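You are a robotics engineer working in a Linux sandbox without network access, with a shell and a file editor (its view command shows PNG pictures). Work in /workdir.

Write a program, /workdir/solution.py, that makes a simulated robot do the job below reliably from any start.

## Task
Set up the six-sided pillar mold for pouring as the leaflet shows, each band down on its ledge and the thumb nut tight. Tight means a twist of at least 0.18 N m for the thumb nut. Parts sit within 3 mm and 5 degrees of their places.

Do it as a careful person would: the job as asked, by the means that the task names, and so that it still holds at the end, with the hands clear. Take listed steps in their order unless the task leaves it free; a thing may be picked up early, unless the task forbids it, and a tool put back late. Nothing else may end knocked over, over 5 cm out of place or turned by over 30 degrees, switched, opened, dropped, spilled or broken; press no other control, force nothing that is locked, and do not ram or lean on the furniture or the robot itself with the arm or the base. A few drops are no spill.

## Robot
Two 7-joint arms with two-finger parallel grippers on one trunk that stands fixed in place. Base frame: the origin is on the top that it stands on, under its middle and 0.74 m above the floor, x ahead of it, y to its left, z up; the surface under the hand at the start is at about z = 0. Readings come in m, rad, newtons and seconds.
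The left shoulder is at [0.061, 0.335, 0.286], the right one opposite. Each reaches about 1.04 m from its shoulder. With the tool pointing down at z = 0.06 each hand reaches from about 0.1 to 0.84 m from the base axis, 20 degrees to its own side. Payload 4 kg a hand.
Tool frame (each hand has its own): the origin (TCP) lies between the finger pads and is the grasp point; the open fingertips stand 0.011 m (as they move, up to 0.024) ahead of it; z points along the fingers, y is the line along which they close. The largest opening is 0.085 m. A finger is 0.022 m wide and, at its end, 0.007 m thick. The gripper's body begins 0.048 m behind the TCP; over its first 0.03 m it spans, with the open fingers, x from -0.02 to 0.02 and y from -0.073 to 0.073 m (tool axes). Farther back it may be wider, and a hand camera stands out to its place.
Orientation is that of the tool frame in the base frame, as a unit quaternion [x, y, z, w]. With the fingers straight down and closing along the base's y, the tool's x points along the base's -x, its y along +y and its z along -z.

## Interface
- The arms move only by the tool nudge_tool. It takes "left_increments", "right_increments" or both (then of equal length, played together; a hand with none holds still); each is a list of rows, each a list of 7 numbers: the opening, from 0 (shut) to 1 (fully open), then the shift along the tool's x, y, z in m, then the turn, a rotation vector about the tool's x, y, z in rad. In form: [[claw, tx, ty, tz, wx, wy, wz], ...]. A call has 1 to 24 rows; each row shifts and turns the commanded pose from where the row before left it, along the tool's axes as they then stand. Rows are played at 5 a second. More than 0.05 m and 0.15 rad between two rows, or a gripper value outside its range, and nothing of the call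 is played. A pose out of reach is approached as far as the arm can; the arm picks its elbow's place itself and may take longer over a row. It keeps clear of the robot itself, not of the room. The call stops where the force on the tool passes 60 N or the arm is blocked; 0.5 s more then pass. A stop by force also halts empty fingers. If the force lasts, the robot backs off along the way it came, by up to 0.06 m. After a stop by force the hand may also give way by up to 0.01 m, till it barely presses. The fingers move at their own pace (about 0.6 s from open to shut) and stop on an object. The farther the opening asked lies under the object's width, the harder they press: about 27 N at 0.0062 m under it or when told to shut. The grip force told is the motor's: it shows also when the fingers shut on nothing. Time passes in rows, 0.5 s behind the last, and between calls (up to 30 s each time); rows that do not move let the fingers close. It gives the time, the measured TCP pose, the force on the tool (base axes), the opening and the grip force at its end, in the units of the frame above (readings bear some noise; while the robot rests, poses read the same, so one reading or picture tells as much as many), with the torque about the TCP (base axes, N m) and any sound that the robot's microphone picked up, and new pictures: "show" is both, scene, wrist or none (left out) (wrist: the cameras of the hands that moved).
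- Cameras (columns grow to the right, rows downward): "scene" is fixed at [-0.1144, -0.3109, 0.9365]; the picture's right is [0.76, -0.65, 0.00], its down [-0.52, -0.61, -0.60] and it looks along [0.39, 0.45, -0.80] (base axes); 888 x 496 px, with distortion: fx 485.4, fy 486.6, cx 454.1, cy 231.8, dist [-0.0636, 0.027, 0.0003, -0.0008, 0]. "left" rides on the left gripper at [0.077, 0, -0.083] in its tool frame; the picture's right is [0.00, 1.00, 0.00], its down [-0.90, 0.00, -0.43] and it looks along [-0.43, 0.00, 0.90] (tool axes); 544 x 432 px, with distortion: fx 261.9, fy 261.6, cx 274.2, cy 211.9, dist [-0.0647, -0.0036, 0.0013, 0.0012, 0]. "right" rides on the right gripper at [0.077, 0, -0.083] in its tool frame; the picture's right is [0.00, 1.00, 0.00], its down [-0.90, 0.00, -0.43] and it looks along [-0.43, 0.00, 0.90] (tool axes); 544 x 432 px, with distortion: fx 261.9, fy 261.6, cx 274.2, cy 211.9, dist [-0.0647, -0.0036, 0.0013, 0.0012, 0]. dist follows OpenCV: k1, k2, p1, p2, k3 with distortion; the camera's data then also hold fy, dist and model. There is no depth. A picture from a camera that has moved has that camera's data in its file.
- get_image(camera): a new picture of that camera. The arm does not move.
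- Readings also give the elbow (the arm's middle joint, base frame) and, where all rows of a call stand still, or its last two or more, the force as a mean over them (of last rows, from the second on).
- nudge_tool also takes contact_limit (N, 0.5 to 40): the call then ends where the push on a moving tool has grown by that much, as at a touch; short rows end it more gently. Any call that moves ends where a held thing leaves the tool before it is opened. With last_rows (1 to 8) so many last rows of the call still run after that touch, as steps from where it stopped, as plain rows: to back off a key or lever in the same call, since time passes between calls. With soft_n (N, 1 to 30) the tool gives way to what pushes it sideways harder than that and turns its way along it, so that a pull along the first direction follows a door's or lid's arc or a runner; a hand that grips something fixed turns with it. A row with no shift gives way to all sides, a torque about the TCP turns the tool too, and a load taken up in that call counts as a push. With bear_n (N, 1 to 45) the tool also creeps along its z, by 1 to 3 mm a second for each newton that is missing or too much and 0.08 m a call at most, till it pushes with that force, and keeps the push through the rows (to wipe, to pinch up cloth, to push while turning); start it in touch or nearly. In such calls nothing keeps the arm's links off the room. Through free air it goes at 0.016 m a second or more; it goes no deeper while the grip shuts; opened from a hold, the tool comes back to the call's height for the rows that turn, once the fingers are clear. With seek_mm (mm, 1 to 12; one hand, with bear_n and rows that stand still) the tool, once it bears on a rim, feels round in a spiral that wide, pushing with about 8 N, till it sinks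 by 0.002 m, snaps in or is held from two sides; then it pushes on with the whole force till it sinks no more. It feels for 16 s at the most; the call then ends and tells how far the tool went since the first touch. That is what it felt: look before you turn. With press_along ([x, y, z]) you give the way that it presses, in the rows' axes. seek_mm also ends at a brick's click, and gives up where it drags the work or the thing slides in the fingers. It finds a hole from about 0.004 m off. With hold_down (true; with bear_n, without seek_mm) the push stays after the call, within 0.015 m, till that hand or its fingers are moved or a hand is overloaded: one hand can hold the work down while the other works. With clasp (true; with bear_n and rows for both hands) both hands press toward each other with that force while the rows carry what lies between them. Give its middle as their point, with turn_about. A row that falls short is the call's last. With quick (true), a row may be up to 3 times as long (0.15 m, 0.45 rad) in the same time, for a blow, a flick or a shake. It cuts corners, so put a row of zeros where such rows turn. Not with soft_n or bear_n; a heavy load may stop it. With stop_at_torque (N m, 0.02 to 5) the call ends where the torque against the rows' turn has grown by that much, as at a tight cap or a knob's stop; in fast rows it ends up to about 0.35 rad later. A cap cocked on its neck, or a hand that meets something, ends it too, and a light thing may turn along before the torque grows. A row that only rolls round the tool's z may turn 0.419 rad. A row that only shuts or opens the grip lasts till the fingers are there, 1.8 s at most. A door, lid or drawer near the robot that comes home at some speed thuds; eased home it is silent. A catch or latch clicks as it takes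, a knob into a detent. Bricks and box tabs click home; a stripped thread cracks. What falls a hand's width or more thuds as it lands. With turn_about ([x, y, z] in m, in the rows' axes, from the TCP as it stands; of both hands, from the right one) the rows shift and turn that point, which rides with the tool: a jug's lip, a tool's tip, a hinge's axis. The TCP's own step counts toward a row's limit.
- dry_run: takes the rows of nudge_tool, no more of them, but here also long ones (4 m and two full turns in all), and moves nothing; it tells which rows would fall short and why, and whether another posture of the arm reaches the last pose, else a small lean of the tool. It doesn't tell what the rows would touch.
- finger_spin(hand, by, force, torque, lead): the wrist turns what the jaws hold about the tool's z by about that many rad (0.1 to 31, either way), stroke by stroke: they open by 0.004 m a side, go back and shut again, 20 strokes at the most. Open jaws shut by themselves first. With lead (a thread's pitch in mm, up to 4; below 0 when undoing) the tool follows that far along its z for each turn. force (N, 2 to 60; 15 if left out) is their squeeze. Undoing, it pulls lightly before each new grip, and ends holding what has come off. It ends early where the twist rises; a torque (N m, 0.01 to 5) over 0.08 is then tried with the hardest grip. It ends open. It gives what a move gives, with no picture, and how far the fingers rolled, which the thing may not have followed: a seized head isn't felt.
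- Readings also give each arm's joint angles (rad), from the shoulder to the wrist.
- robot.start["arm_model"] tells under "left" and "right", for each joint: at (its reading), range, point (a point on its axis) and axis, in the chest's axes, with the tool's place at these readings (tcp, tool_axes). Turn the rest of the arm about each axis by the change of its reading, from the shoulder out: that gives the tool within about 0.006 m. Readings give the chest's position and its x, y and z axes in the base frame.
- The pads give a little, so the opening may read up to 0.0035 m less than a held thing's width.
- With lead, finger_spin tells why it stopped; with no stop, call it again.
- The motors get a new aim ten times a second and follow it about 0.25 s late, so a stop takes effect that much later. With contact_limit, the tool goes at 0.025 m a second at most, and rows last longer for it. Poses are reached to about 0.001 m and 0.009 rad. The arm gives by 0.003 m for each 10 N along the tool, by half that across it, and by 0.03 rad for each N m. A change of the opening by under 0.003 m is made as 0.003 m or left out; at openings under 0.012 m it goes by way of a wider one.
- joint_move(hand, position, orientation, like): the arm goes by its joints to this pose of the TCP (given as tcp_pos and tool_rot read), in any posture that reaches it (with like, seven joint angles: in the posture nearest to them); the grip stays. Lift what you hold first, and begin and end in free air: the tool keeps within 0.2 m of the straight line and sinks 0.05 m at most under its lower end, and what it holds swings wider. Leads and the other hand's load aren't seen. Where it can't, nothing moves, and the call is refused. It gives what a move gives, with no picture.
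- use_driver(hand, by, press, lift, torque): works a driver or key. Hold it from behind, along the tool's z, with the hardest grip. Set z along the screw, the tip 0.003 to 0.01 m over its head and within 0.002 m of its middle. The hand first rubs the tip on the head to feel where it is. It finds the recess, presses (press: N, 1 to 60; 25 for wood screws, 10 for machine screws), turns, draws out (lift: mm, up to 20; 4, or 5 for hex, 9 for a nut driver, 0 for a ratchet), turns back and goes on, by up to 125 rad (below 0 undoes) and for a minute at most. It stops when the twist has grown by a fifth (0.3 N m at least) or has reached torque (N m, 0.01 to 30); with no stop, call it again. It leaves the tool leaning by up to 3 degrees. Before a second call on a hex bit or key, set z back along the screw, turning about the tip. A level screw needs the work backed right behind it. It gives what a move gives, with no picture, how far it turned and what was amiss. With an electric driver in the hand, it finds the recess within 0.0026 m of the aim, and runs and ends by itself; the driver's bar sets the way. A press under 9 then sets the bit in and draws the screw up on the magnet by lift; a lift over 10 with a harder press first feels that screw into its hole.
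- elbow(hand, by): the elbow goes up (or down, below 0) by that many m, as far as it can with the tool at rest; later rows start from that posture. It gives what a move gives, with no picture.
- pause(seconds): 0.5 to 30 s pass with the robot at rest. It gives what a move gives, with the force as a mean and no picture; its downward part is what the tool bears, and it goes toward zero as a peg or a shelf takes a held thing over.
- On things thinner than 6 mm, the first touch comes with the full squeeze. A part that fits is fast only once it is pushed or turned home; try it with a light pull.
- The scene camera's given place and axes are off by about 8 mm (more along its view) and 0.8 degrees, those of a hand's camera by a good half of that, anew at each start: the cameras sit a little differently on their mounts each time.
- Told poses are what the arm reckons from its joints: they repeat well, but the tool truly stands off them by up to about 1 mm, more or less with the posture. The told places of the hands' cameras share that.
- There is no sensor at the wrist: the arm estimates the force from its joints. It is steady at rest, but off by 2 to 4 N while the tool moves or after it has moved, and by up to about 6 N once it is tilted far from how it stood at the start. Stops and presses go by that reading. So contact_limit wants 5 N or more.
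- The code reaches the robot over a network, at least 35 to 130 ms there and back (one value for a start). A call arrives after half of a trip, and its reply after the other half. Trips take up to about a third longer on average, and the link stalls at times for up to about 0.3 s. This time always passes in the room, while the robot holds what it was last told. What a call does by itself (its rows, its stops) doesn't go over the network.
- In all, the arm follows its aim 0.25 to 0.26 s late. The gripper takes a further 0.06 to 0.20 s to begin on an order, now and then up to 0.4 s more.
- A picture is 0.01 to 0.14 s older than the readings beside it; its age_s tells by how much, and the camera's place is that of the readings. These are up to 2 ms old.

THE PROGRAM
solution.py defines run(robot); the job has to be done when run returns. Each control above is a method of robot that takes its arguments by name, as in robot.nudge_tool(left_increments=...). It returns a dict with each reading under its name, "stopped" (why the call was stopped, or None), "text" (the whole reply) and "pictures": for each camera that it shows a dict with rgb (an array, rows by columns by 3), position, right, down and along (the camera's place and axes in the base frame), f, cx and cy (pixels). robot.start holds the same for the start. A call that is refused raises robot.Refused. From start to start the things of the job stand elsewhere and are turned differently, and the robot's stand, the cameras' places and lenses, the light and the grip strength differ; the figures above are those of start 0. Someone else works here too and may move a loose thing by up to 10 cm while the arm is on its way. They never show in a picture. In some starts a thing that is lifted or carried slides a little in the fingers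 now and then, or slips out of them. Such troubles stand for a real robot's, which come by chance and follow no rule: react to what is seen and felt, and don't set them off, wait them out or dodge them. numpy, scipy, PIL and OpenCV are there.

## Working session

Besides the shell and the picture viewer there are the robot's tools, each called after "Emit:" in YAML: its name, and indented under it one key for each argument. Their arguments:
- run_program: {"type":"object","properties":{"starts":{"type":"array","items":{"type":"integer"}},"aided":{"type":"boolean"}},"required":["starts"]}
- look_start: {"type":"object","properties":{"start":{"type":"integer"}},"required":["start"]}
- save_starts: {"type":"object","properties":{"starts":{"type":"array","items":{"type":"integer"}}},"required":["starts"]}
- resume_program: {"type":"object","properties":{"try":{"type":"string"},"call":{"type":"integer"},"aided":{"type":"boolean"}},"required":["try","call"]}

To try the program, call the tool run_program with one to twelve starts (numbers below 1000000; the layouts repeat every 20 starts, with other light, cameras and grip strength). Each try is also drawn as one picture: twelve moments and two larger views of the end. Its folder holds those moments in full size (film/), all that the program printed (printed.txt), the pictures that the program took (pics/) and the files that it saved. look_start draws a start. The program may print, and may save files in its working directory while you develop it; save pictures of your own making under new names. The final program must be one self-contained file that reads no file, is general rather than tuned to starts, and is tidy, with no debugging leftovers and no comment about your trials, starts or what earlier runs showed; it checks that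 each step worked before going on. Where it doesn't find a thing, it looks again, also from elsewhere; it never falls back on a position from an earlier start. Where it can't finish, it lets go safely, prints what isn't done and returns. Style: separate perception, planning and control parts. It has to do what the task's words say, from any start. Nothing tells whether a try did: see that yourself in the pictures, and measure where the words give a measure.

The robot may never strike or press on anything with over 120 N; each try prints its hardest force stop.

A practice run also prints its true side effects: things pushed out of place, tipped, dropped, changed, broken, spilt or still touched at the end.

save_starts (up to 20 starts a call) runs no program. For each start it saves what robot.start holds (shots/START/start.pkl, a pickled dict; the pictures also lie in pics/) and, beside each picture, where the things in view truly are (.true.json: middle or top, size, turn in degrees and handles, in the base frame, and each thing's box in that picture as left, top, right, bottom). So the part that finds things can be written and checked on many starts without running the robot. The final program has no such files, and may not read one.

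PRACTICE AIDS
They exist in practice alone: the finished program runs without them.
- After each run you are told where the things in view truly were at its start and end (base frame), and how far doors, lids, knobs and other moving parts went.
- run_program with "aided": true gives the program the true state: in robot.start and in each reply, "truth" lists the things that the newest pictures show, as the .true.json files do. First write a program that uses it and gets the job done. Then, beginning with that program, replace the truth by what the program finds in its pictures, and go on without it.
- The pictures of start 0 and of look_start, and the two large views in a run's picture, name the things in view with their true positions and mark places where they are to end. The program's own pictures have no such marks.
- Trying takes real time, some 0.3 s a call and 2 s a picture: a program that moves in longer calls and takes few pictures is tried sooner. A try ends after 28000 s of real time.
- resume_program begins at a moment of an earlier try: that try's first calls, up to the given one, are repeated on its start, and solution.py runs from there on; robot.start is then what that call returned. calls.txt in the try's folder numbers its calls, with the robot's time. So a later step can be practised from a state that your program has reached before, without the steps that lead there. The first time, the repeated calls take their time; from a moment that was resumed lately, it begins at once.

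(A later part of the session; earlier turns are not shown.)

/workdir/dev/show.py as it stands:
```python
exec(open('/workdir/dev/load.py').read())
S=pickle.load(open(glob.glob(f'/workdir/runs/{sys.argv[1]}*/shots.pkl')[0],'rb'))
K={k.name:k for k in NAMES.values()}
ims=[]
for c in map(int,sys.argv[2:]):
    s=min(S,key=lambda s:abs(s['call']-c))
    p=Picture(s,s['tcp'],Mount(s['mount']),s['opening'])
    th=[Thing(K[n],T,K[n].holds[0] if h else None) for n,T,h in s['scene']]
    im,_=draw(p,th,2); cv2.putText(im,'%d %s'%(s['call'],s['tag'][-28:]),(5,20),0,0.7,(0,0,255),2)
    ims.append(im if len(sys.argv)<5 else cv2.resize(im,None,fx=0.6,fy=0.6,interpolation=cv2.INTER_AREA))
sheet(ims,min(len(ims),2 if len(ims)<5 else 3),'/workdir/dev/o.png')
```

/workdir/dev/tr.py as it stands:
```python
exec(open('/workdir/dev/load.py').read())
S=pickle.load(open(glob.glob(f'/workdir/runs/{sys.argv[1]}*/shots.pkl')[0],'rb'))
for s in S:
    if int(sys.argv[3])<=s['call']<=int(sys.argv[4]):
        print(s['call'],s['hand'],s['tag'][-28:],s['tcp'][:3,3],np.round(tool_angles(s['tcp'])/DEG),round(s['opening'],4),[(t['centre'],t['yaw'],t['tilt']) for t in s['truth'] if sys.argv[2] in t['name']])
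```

```bash
cd /workdir; export OMP_NUM_THREADS=1; awk '/#22[0-9]|#2[3-8][0-9]|#34[0-9]|#35[0-9]|#36[0-9]/' runs/025_start202/log.txt | cut -c1-210; python dev/tr.py 025_start202 half 226 375 | cut -c1-230 | awk 'NR<12 || NR>16'
```

```text
   #221 track mold half True [277.2 107.8] 84.1 agr 0.66
   #221 track mold half True [277.2 107.9] 84.1 agr 0.66
   #222 feel left [-0.6  0.1 -1. ] F [ 1.1 -0.6 -0.8]
   #229 load mold half True agr 0.63 open 0.0028 drift [0. 0. 0.] [0. 0. 0.]
   #231 SOUND heard: thud
> #232 Test drop mold half 11 12 [0.376 0.02  0.212]
> #232 Setback: test drop.
> #233 Setback: the mold half is not in the hand.
   #238 track foot True [393.4  24.6] -11.7 agr 0.60
   #238 track foot True [393.4  24.6] -11.8 agr 0.60
   #242 track foot True [394.1  24.4] -11.4 agr 0.60
> #242 mold half: [ 0.3  0.2 19.9] mm, [ 0.1 -0.3 -0.1] degrees
> #242 Setback: the mold half is not seated.
   #242 grasp ('left', 'mold half', 0, array([72.,  0.,  0.]), array([0.326, 0.449, 0.118]))
   #246 track mold half True [348. 441.] 71.2 agr 0.72
   #251 track mold half True [348.  441.1] 71.2 agr 0.73
   #251 track mold half True [348.  441.1] 71.2 agr 0.75
   #256 feel left [-0.1  0.5  0.3] F [1.1 1.4 0.9]
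   #263 load mold half True agr 0.67 open 0.0028 drift [0. 0. 0.] [0. 0. 0.]
   #267 load mold half True agr 0.70 open 0.0028 drift [ 0.4 -0.  -1. ] [ 0.  -0.1 -0.1]
   #267 track foot True [392.7  23.9] -11.2 agr 0.51
   #269 feel left [-0.2  0.6  0.2] F [ 0.6  2.6 -0.4]
   #270 load mold half True agr 0.63 open 0.0028 drift [ 0.4  0.7 -1.7] [-0.4 -0.3 -0.1]
   #270 track foot True [393.1  24.7] -11.7 agr 0.39
   #275 feel left [1.  1.1 0.9] F [1.1 4.7 2.1]
   #276 feel left [1.1 0.1 0.4] F [2.6 2.7 1.3]
   #277 feel left [ 2.1 -0.4 15.4] F [-0.2  2.4  1.9]
> #277 The mold half stopped 13.4 mm high.
   #279 feel left [ 0.7 -0.3 -0.5] F [ 0.2  2.2 -0.9]
   #280 load mold half True agr 0.62 open 0.0028 drift [ 0.1  0.  -1.7] [-0.  -0.5  0. ]
   #280 track foot True [392.9  24. ] -11.4 agr 0.37
   #285 feel left [0.5 1.6 0.2] F [0.6 5.1 2.3]
   #286 feel left [1.5 0.4 0.2] F [2.  5.6 2.1]
   #287 feel left [ 1.5  0.2 15.6] F [1.  4.  1.8]
> #287 The mold half stopped 13.6 mm high.
   #289 feel left [-0.2 -1.   0.9] F [-0.1  1.8  0.5]
   #340 load mold half True agr 0.62 open 0.0028 drift [-3.2 -0.  -1.8] [ 0.  -2.3 -0. ]
   #340 track foot True [392.9  24.2] -11.6 agr 0.35
   #345 feel left [0.7 1.9 0.8] F [1.5 4.7 1.3]
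   #346 feel left [ 0.9  0.4 -0.2] F [2.9 4.  2.1]
   #347 feel left [ 1.5 -0.1 15.6] F [-1.3  1.9  2.4]
> #347 The mold half stopped 13.7 mm high.
   #349 feel left [ 0.4  0.7 -0.6] F [ 0.4  0.6 -0.5]
   #350 load mold half True agr 0.63 open 0.0028 drift [-4.9  0.  -1.8] [-0.  -3.3  0.1]
   #350 track foot False [392.9  24.2] -11.6 agr 0.34
> #350 Setback: the foot is not where it was.
> #361 Setback: the left hand did not get to its place.
> #367 Setback: the left hand did not get to its place.
229 right xt_move take check_load look [0.255 0.11  0.147] [84. -0.  0.] 0.0028 [([0.263, 0.109, 0.085], 84.0, 0), ([0.334, 0.446, 0.055], 71.0, 0)]
233 right move deliver check_load look [0.367 0.017 0.271] [108.  -0.   0.] 0.0 [([0.362, 0.014, 0.075], 109.0, 21), ([0.334, 0.446, 0.055], 71.0, 0)]
236 right _mold look_at look_from look [0.39  0.049 0.189] [98. 11.  0.] 0.0851 [([0.362, 0.014, 0.075], 109.0, 21), ([0.334, 0.446, 0.055], 71.0, 0)]
238 right _mold look_at look_from look [0.418 0.023 0.19 ] [-3. 11. -0.] 0.0851 [([0.362, 0.014, 0.075], 109.0, 21), ([0.334, 0.446, 0.055], 71.0, 0)]
240 right _mold look_at look_from look [0.417 0.023 0.191] [-3. 11.  0.] 0.0851 [([0.362, 0.014, 0.075], 109.0, 21), ([0.334, 0.446, 0.055], 71.0, 0)]
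242 right _mold look_at look_from look [0.39  0.049 0.19 ] [98. 12.  0.] 0.0851 [([0.362, 0.014, 0.075], 109.0, 21), ([0.334, 0.446, 0.055], 71.0, 0)]
246 left xt_move take hover_over look [0.326 0.449 0.178] [72.  0.  0.] 0.0849 [([0.362, 0.014, 0.075], 109.0, 21), ([0.334, 0.446, 0.055], 71.0, 0)]
251 left build_in next_move take look [0.326 0.449 0.152] [71. -0. -0.] 0.0276 [([0.362, 0.014, 0.075], 109.0, 21), ([0.334, 0.446, 0.055], 71.0, 0)]
263 left xt_move take check_load look [0.326 0.449 0.148] [71. -0.  0.] 0.0028 [([0.362, 0.014, 0.075], 109.0, 21), ([0.334, 0.446, 0.086], 71.0, 0)]
267 left put_in aim check_load look [0.414 0.006 0.274] [-131.    0.    0.] 0.0028 [([0.362, 0.014, 0.075], 109.0, 21), ([0.408, 0.011, 0.211], -131.0, 0)]
270 left put_in aim check_load look [0.413 0.006 0.165] [-131.   -0.   -0.] 0.0028 [([0.361, 0.009, 0.075], 109.0, 25), ([0.407, 0.012, 0.102], -132.0, 0)]
330 left put_in aim check_load look [0.414 0.007 0.163] [-131.   -2.   -0.] 0.0028 [([0.364, 0.005, 0.076], 112.0, 24), ([0.407, 0.012, 0.1], -132.0, 0)]
340 left put_in aim check_load look [0.414 0.006 0.164] [-131.   -2.    0.] 0.0028 [([0.365, 0.005, 0.076], 112.0, 24), ([0.408, 0.011, 0.101], -131.0, 0)]
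350 left put_in aim check_load look [0.414 0.007 0.163] [-132.   -2.    0.] 0.0028 [([0.366, 0.004, 0.076], 111.0, 24), ([0.408, 0.013, 0.101], -132.0, 1)]
355 left ey look_round look_from look [0.319 0.439 0.351] [65. -0.  1.] 0.0028 [([0.364, 0.006, 0.076], 112.0, 23), ([0.325, 0.434, 0.288], 65.0, 3)]
```

View /workdir/runs/025_start202/film.png

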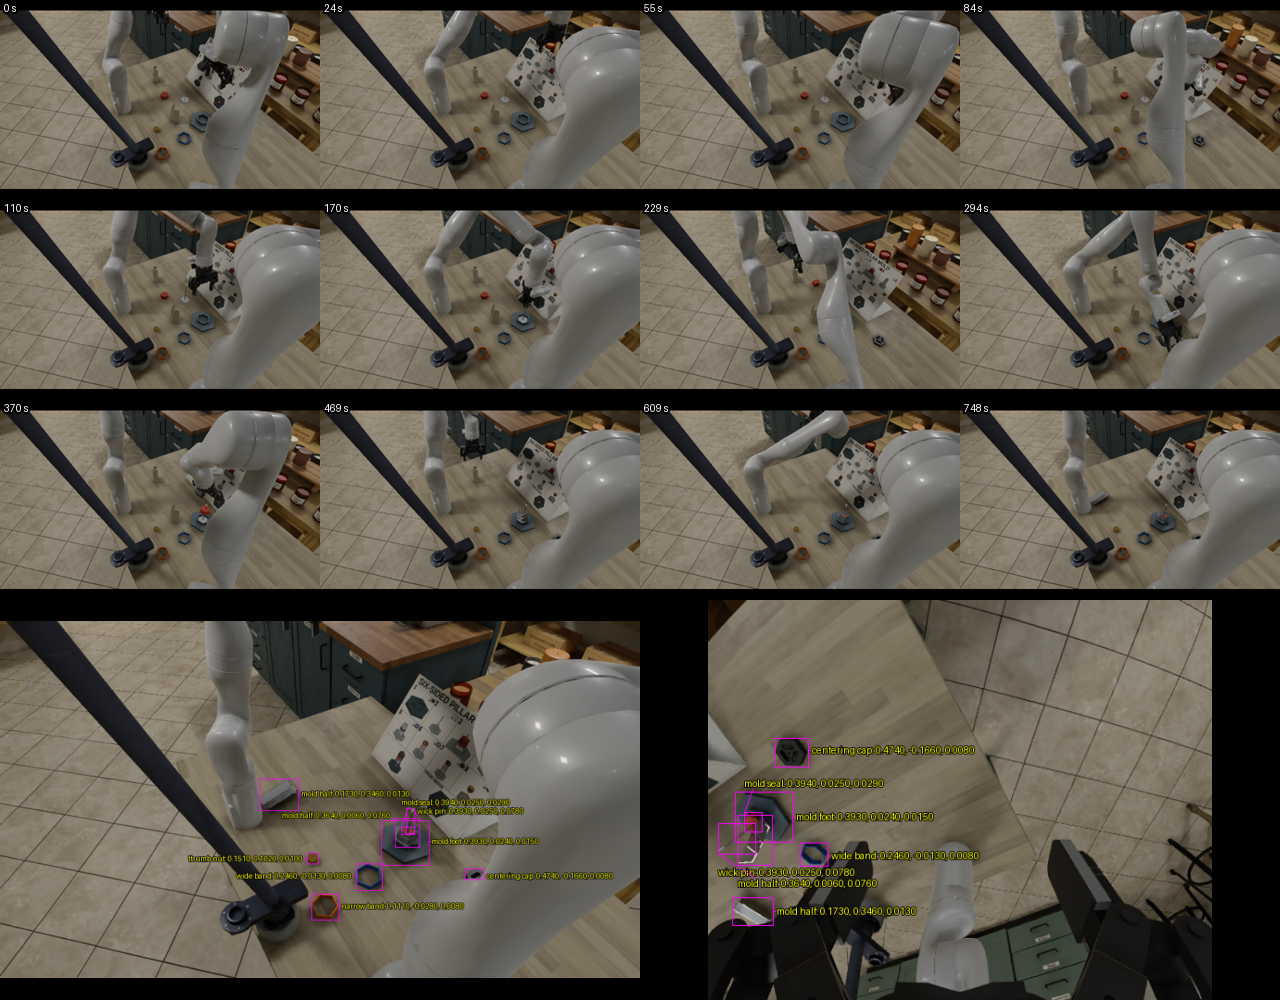

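```bash
cd /workdir; export OMP_NUM_THREADS=1; grep -v "feel left" runs/025_start203/log.txt | awk '/#(7[0-9]|8[0-9]|11[0-9]|12[0-9]|23[0-9]|26[0-9]|2[7-9][0-9]|3[0-9][0-9]|4[0-2][0-9]) /' | cut -c1-190; python dev/tr.py 025_start203 half 266 290 | cut -c1-230 | head -3; python dev/tr.py 025_start203 seal 110 130 | cut -c1-230; sed -n 116,124p runs/025_start203/calls.txt
```

```text
   #70 load wick pin True agr 0.74 open 0.0047 drift [0. 0. 0.] [0. 0. 0.]
> #73 Test drop wick pin 13 14 [ 0.394 -0.105  0.108]
> #73 Setback: test drop.
   #76 load wick pin True agr 0.60 open 0.0047 drift [ 5.7 -0.9 -0.9] [ 0.5  3.5 -0.1]
   #76 track foot True [ 393.3 -104.3] 15.9 agr 0.69
   #82 load wick pin True agr 0.60 open 0.0043 drift [14.4 -0.4 -3.5] [ 0.2  7.2 -1.2]
   #82 track foot True [ 393.4 -104.3] 15.9 agr 0.69
> #86 Setback: the right hand did not get to its place.
   #89 load wick pin True agr 0.76 open 0.0047 drift [22.1  0.1 10.5] [-0.1 11.2 -0.7]
   #89 track foot True [ 393.4 -104.2] 15.9 agr 0.66
   #110 track seal True [403.2 111.5] 59.4 agr 0.72
   #110 track seal True [403.2 111.5] 59.2 agr 0.77
> #121 Setback: the fingers did not close on the seal as they should.
> #230 seal push: 8.7 mm left [-5.9  3.5 21.9]
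> #231 seal bear: 8.3 mm left [-5.9  4.5 23.5]
> #232 seal push: 7.5 mm left [-10.4  10.1  43.9]
> #233 seal bear: 7.3 mm left [-4.7  6.5 23.2]
> #234 seal push: 6.9 mm left [-6.7 12.9 41.3]
> #235 seal bear: 6.6 mm left [-4.4  9.6 31.1]
> #236 seal push: -1.1 mm left [-4.   8.6 33.4]
> #237 seal bear: -1.2 mm left [-5.5 10.8 39.2]
   #239 nudge_tool stopped: stopped in row 3 (left hand): the held thing left the tool; the commanded pose is now the measured one [-0.4  0.9 -1. ]
> #239 Setback: the left hand was stopped: stopped in row 3 (left hand): the held thing left the tool; the commanded pose is now the measured one.
   #263 load mold half True agr 0.71 open 0.0029 drift [0. 0. 0.] [0. 0. 0.]
   #265 SOUND heard: thud
> #266 Test drop mold half 5 16 [0.253 0.053 0.26 ]
> #266 Setback: test drop.
> #267 Setback: the mold half is not in the hand.
   #276 found ['mold half'] [('mold half', array([0.302, 0.008, 0.02 ]), 93, np.float64(0.19))]
   #283 found ['mold half'] []
   #315 found ['mold half', 'mold half', 'wide band', 'narrow band', 'centering cap', 'thumb nut'] [('wide band', array([ 0.268, -0.355,  0.008]), 0, np.float64(0.79)), ('narrow band', array
   #321 found ['mold half'] [('mold half', array([0.394, 0.035, 0.055]), 0, np.float64(0.5))]
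   #321 grasp ('right', 'mold half', 0, array([128.,   0.,   0.]), array([0.388, 0.03 , 0.118]))
   #324 track mold half True [406.4  42.7] 126.9 agr 0.53
   #326 track mold half True [406.3  42.7] 126.6 agr 0.62
   #326 track mold half True [406.3  42.7] 126.6 agr 0.60
   #338 load mold half True agr 0.56 open 0.0029 drift [0. 0. 0.] [0. 0. 0.]
   #340 load mold half True agr 0.54 open 0.0029 drift [-0.1 -0.3 -0.8] [ 0.2 -0.4  0.3]
   #340 track foot True [ 393.8 -104.4] 16.1 agr 0.68
   #343 load mold half True agr 0.56 open 0.0029 drift [-0.1 -0.1 -1.6] [ 0.1 -0.6  0.2]
   #343 track foot True [ 393.9 -104.4] 16.0 agr 0.67
   #357 track foot True [ 393.6 -104.3] 16.0 agr 0.56
> #357 mold half: [ 0.1 -0.3  1.5] mm, [ 0.1 -0.1 -0.1] degrees
   #388 found ['mold half', 'wide band', 'narrow band', 'centering cap', 'thumb nut'] [('wide band', array([ 0.268, -0.355,  0.008]), 0, np.float64(0.78)), ('narrow band', array([ 0.297, -0.
   #418 found ['mold half', 'wide band', 'narrow band', 'centering cap', 'thumb nut'] [('wide band', array([ 0.269, -0.356,  0.008]), 0, np.float64(0.78)), ('narrow band', array([ 0.298, -0.
   #418 grasp None
> #418 Setback: there is no way to take the mold half.
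267 right move deliver check_load look [0.254 0.044 0.321] [7. 0. 0.] 0.0 [([0.395, 0.035, 0.055], 127.0, 0), ([0.31, 0.045, 0.013], -107.0, 93)]
270 right earch look_at look_from look [0.309 0.065 0.28 ] [13. 11. -0.] 0.0853 [([0.395, 0.035, 0.055], 127.0, 0), ([0.31, 0.045, 0.013], -107.0, 93)]
272 right earch look_at look_from look [0.198 0.044 0.28 ] [-171.   12.    0.] 0.085 [([0.395, 0.035, 0.055], 127.0, 0), ([0.31, 0.045, 0.013], -107.0, 93)]
110 right build_in next_move take look [0.403 0.112 0.058] [119.  -0.   0.] 0.0648 [([0.403, 0.112, 0.012], -1.0, 0)]
124 right earch look_at look_from look [0.368 0.157 0.28 ] [128.  11.   0.] 0.085 [([0.312, 0.156, 0.012], 0.0, 0)]
126 right earch look_at look_from look [0.441 0.069 0.281] [-49.  11.  -0.] 0.085 [([0.312, 0.156, 0.012], 0.0, 0)]
128 right earch look_at look_from look [0.431 0.111 0.28 ] [27. 12.  0.] 0.085 [([0.312, 0.156, 0.012], 0.0, 0)]
130 right earch look_at look_from look [0.397 0.139 0.28 ] [77. 12.  0.] 0.085 [([0.312, 0.156, 0.012], 0.0, 0)]
116 231.2 s nudge_tool
117 232.0 s nudge_tool
118 232.8 s nudge_tool
119 233.6 s nudge_tool
120 234.8 s nudge_tool
121 236.2 s nudge_tool
122 238.7 s nudge_tool
123 240.2 s nudge_tool
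124 241.0 s nudge_tool
```

```bash
cd /workdir; export OMP_NUM_THREADS=1; python dev/show.py 025_start203 270 272 276 279 281 283
```

```text
(no output)
```

View /workdir/dev/o.png

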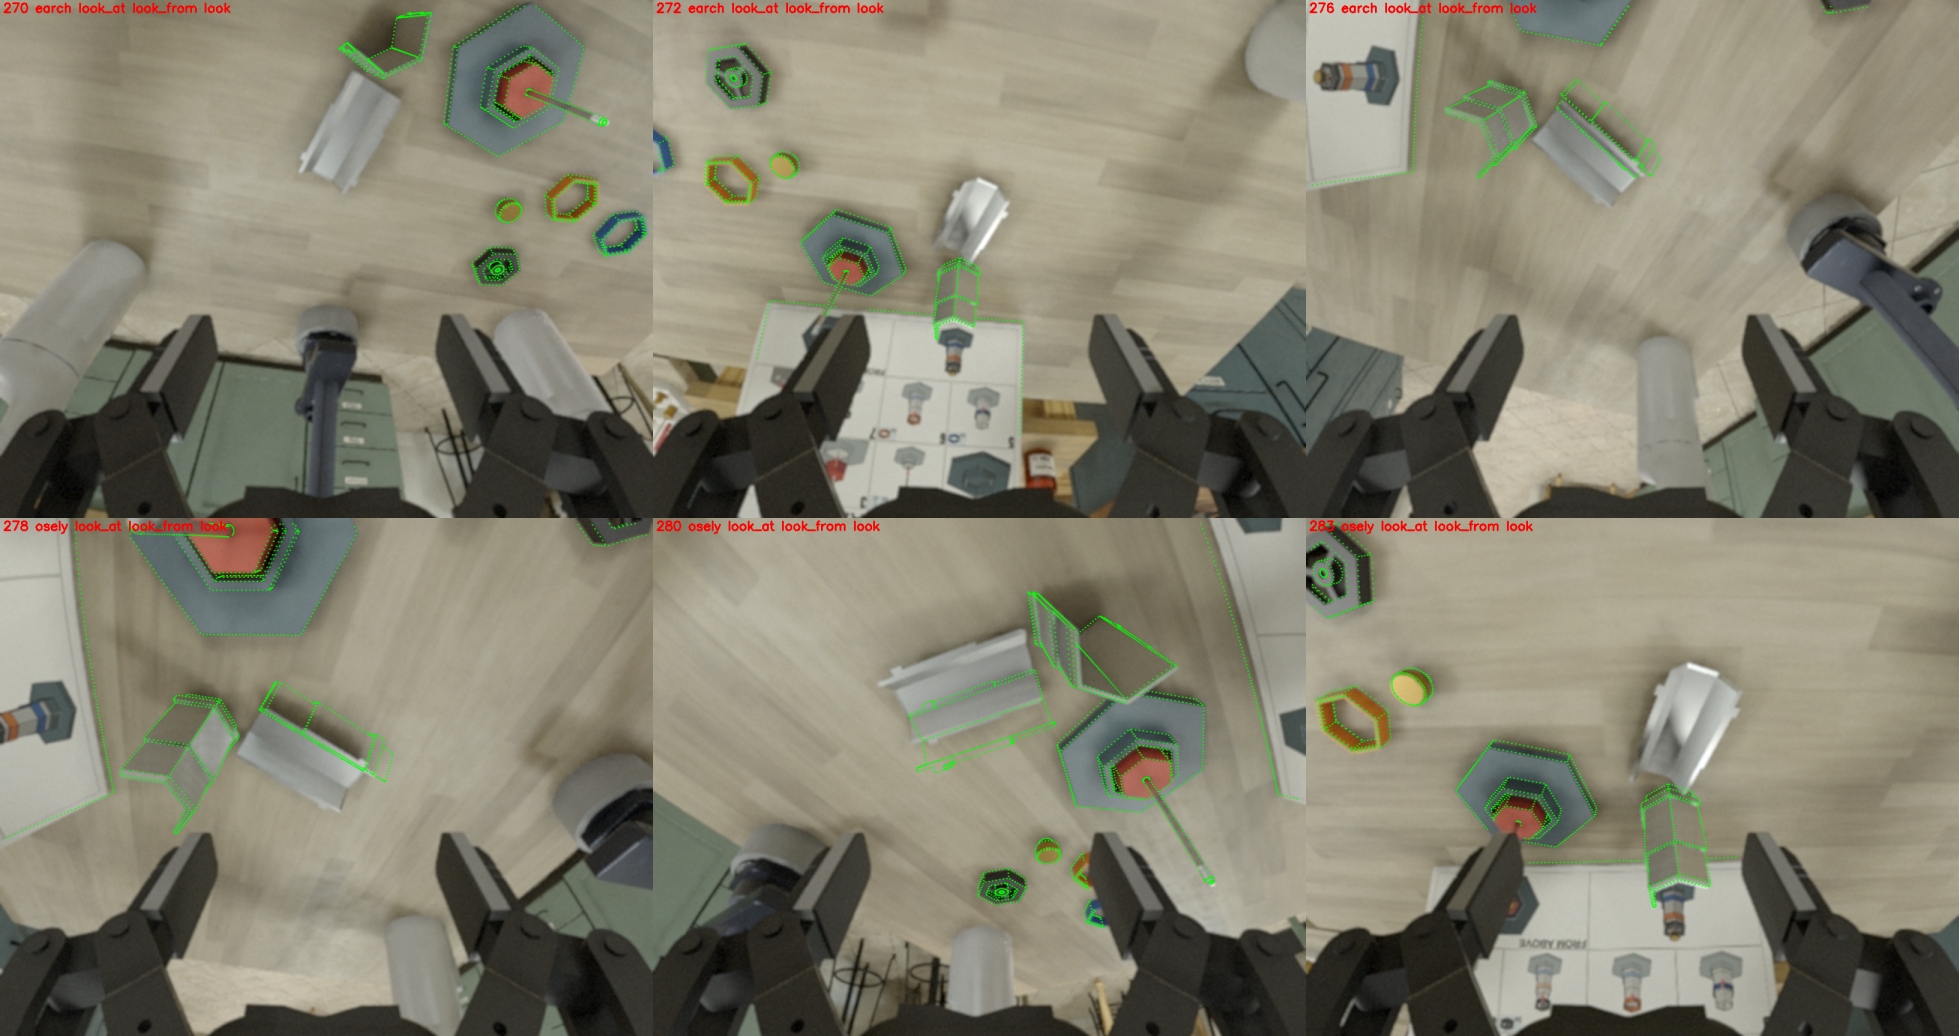

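```bash
cd /workdir; export OMP_NUM_THREADS=1; grep -n "stopped:" runs/025_start202/log.txt | cut -c1-250; sed -n 350,368p runs/025_start202/calls.txt; python dev/tr.py 025_start202 xx 350 510 | cut -c1-130 | head; ls runs/025_start202 runs/025_start202/film; grep -n -i "stop\|force" runs/025_start202/printed.txt | head -5
```

```text
60:   #209 nudge_tool stopped: stopped in row 3 (right hand): the force on the tool passed its limit at 61 N (the readings are from after the stop); the commanded pose is now the measured one [-2.7 -1.5  3.7]
161:   #437 nudge_tool stopped: stopped in row 4 (left hand): the held thing left the tool; the commanded pose is now the measured one [-0.6  1.4  1.1]
162:> #437 Setback: the left hand was stopped: stopped in row 4 (left hand): the held thing left the tool; the commanded pose is now the measured one.
350 586.9 s nudge_tool
351 589.4 s nudge_tool
352 595.2 s nudge_tool
353 597.0 s nudge_tool
354 598.2 s elbow
355 599.0 s nudge_tool
356 600.8 s nudge_tool
357 601.7 s elbow
358 602.5 s nudge_tool
359 603.3 s nudge_tool
360 604.1 s nudge_tool
361 604.9 s nudge_tool
362 605.7 s nudge_tool
363 606.5 s elbow
364 607.3 s nudge_tool
365 608.1 s nudge_tool
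366 608.9 s nudge_tool
367 609.7 s nudge_tool
368 610.5 s nudge_tool
350 left put_in aim check_load look [0.414 0.007 0.163] [-132.   -2.    0.] 0.0028 []
355 left ey look_round look_from look [0.319 0.439 0.351] [65. -0.  1.] 0.0028 []
382 left ey look_round look_from look [0.32 0.44 0.35] [65. -0. -0.] 0.0028 []
409 left ey look_round look_from look [0.32 0.44 0.35] [65.  0.  0.] 0.0028 []
436 left ey look_round look_from look [0.32 0.44 0.35] [65. -0.  0.] 0.0028 []
458 left ey look_round look_from look [0.32  0.441 0.35 ] [65. -0.  0.] 0.0 []
485 left ey look_round look_from look [0.32 0.44 0.35] [65. -0.  0.] 0.0 []
506 left g set_down check_load look [ 0.33  -0.13   0.147] [-30.  -3.   0.] 0.0 []
runs/025_start202:
calls.txt
film
film.png
log.txt
pics
printed.txt
shots.pkl
solution.py

runs/025_start202/film:
00_0s.png
01_24s.png
02_55s.png
03_84s.png
04_110s.png
05_170s.png
06_229s.png
07_294s.png
08_370s.png
09_469s.png
10_609s.png
11_748s.png
10:#277 The mold half stopped 13.4 mm high.
11:#287 The mold half stopped 13.6 mm high.
12:#297 The mold half stopped 13.5 mm high.
13:#307 The mold half stopped 13.4 mm high.
14:#317 The mold half stopped 13.5 mm high.
```

```bash
cd /workdir; ls; cat mk.sh; cat dev/cfg.py; cat dev/tail.py; wc -l src/*; ls runs | tail -30
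```

```text
dev
mk.sh
pics
runs
shots
solution.py
src
src_v1
start0
tab.py
view
#!/bin/sh
cd /workdir; cat src/*.py > solution.py; [ "$1" = final ] || cat dev/cfg.py dev/tail.py >> solution.py; python -m pyflakes solution.py 2>/dev/null; python -c "import ast;ast.parse(open('solution.py').read())"; wc -l solution.py
_DROPS = {0: 1, 1: 1, 2: 1, 3: 1}; _UNTIL = 3; _SEED = 0


# ---- development hooks ----
import pickle, traceback
_LOG = []; _TRUTH = {}; _N = [0]
_NAMES = {'mold foot': FOOT, 'wick pin': PIN, 'mold seal': SEAL, 'mold half': HALF, 'wide band': WIDE_BAND, 'narrow band': NARROW_BAND, 'centering cap': CAP, 'thumb nut': NUT}
_call = Hand.call
def _c(self, control, **a):
    r = _call(self, control, **a); _N[0] += 1
    for ln in r['text'].split('\n'):
        if 'sound' in ln.lower() or 'heard' in ln.lower(): _say('   #%d SOUND' % _N[0], ln[:120])
    if r.get('pictures') and self.side in r['pictures']:
        d = dict(r['pictures'][self.side]); d.update(loaded=bool(self.load), hand=self.side, tcp=self.pose, opening=self.opening, truth=r.get('truth'), call=_N[0], tag=' '.join(f.name for f in traceback.extract_stack()[-6:-2]))
        _snap(); _LOG.append(d)
    if r['stopped'] and 'as much as was asked' not in str(r['stopped']) or _VERB: _say('   #%d' % _N[0], control, 'stopped:', r['stopped'], self.reading('force'))
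    return r
Hand.call = _c
_VERB = False
def _snap():
    if _LOG and 'scene' not in _LOG[-1] and _JOB:
        j = _JOB[0]
        _LOG[-1]['scene'] = [(t.kind.name, t.T, t.held) for t in j.scene.things + [h.load for h in j.hands.values() if h.load]] + _EXTRA
        _LOG[-1]['mount'] = j.scene.mounts[_LOG[-1]['hand']].T
_JOB = []; _EXTRA = []; _OUT = []
def _say(*a):
    _OUT.append(' '.join(str(x) for x in a))
_print = print
def print(*a):
    _say('> #%d' % _N[0], *a)
    if str(a[0])[0].isupper(): _print('#%d' % _N[0], ' '.join(map(str, a))[:150])
def _wrap(cls, name, after=None):
    f = getattr(cls, name)
    def g(self, *a, **k):
        r = f(self, *a, **k)
        if after: after(self, r, *a)
        return r
    setattr(cls, name, g)
def _load(sc, r, picture, load):
    _snap()
    d = load.T @ inverse(getattr(load, '_first', load.T)); load._first = getattr(load, '_first', load.T)
    _say('   #%d load %s %s agr %.2f open %.4f drift %s %s' % (_N[0], load.kind.name, r, agreement(sight([picture], load)), _JOB[0].hand.opening, np.round((load.T[:3, 3] - load._first[:3, 3]) / MM, 1), np.round(rotvec_of(d) / DEG, 1)))
_wrap(Scene, 'track_load', _load)
_wrap(Scene, 'track', lambda sc, r, pictures, thing, *a: _say('   #%d track %s %s %s %.1f agr %.2f' % (_N[0], thing.kind.name, r, np.round(thing.T[:2, 3] / MM, 1), yaw_of(thing.T) / DEG, agreement(sight(pictures, thing, sc.others(thing))))))
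_wrap(Hand, 'feel', lambda h, r, goal, f: _say('   #%d feel left %s F %s' % (_N[0], np.round((h.pose[:3, 3] - goal[:3, 3]) / MM, 1), h.reading('force'))))
_RNG = [None]; _DONE = set()
_travel = Hand.travel
def _t(self, poses):
    names = [f.name for f in traceback.extract_stack()]
    if self.load and 'put_in' in names and names[-2] == 'go':
        step = len(_JOB[0].scene.built)
        if step not in _DONE:
            _DONE.add(step)
            if _RNG[0].random() < _DROPS.get(step, 0):
                i = int(_RNG[0].integers(1, len(poses)))
                _travel(self, poses[:i])
                self.asked = min(OPEN, self.load.hold.width + 0.012)
                self.follow(poses[i:i + 2])
                self.grip(self.load.hold.grip_opening)
                print('Test drop', self.load.kind.name, i, len(poses), np.round(apply(self.pose, self.load.middle), 3))
                raise Setback('test drop')
    return _travel(self, poses)
Hand.travel = _t
_build = Job.build_in
def _b(self, kind, step):
    if step > _UNTIL: raise Setback('end of test')
    return _build(self, kind, step)
Job.build_in = _b
def _found(sc, r, pictures, kinds, *a):
    _snap()
    if sc.fallen: _say('   #%d found' % _N[0], [k.name for k in kinds], [(t.kind.name, np.round(t.middle, 3), round(lean_of(t.T) / DEG), round(agreement(sight(pictures, t, sc.others(t))), 2)) for t in r])
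_wrap(Scene, 'find_parts', _found)
_wrap(Planner, 'grasp_for', lambda p, g, things: _say('   #%d grasp' % _N[0], g and (g.arm.side, g.thing.kind.name, g.thing.kind.holds.index(g.load.hold), np.round(tool_angles(g.pick) / DEG), np.round(g.pick[:3, 3], 3))))
_wrap(Job, 'set_down', lambda j, r, spot: _say('   #%d set down' % _N[0], np.round(j.scene.loose[-1].middle, 3), round(lean_of(j.scene.loose[-1].T) / DEG), np.round(tool_angles(j.hand.pose) / DEG)))
def run(robot):
    _RNG[0] = np.random.default_rng(int(robot.start['pictures']['scene']['rgb'].sum()) + _SEED)
    np.set_printoptions(precision=3, suppress=True, linewidth=200)
    job = Job(robot); _JOB.append(job)
    try: job.run()
    except Exception:
        _print(traceback.format_exc()[-700:])
    _snap()
    pickle.dump(_LOG, open('shots.pkl', 'wb')); open('log.txt', 'w').write('\n'.join(_OUT) + '\n')
   17 src/00_head.py
  222 src/10_geom.py
  225 src/20_models.py
  315 src/30_perception.py
  216 src/35_scene.py
  420 src/40_planning.py
  547 src/50_control.py
 1962 total
017_start110
017_start111
017_start112
017_start113
017_start114
017_start115
017_start116
017_start117
017_start118
017_start119
018_start122
019_start122
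019_start123
019_start124
020_start122
021_start120
021_start121
021_start125
021_start126
021_start127
021_start128
021_start129
021_start130
022_start121
023_start121
024_start129
025_start200
025_start201
025_start202
025_start203
```

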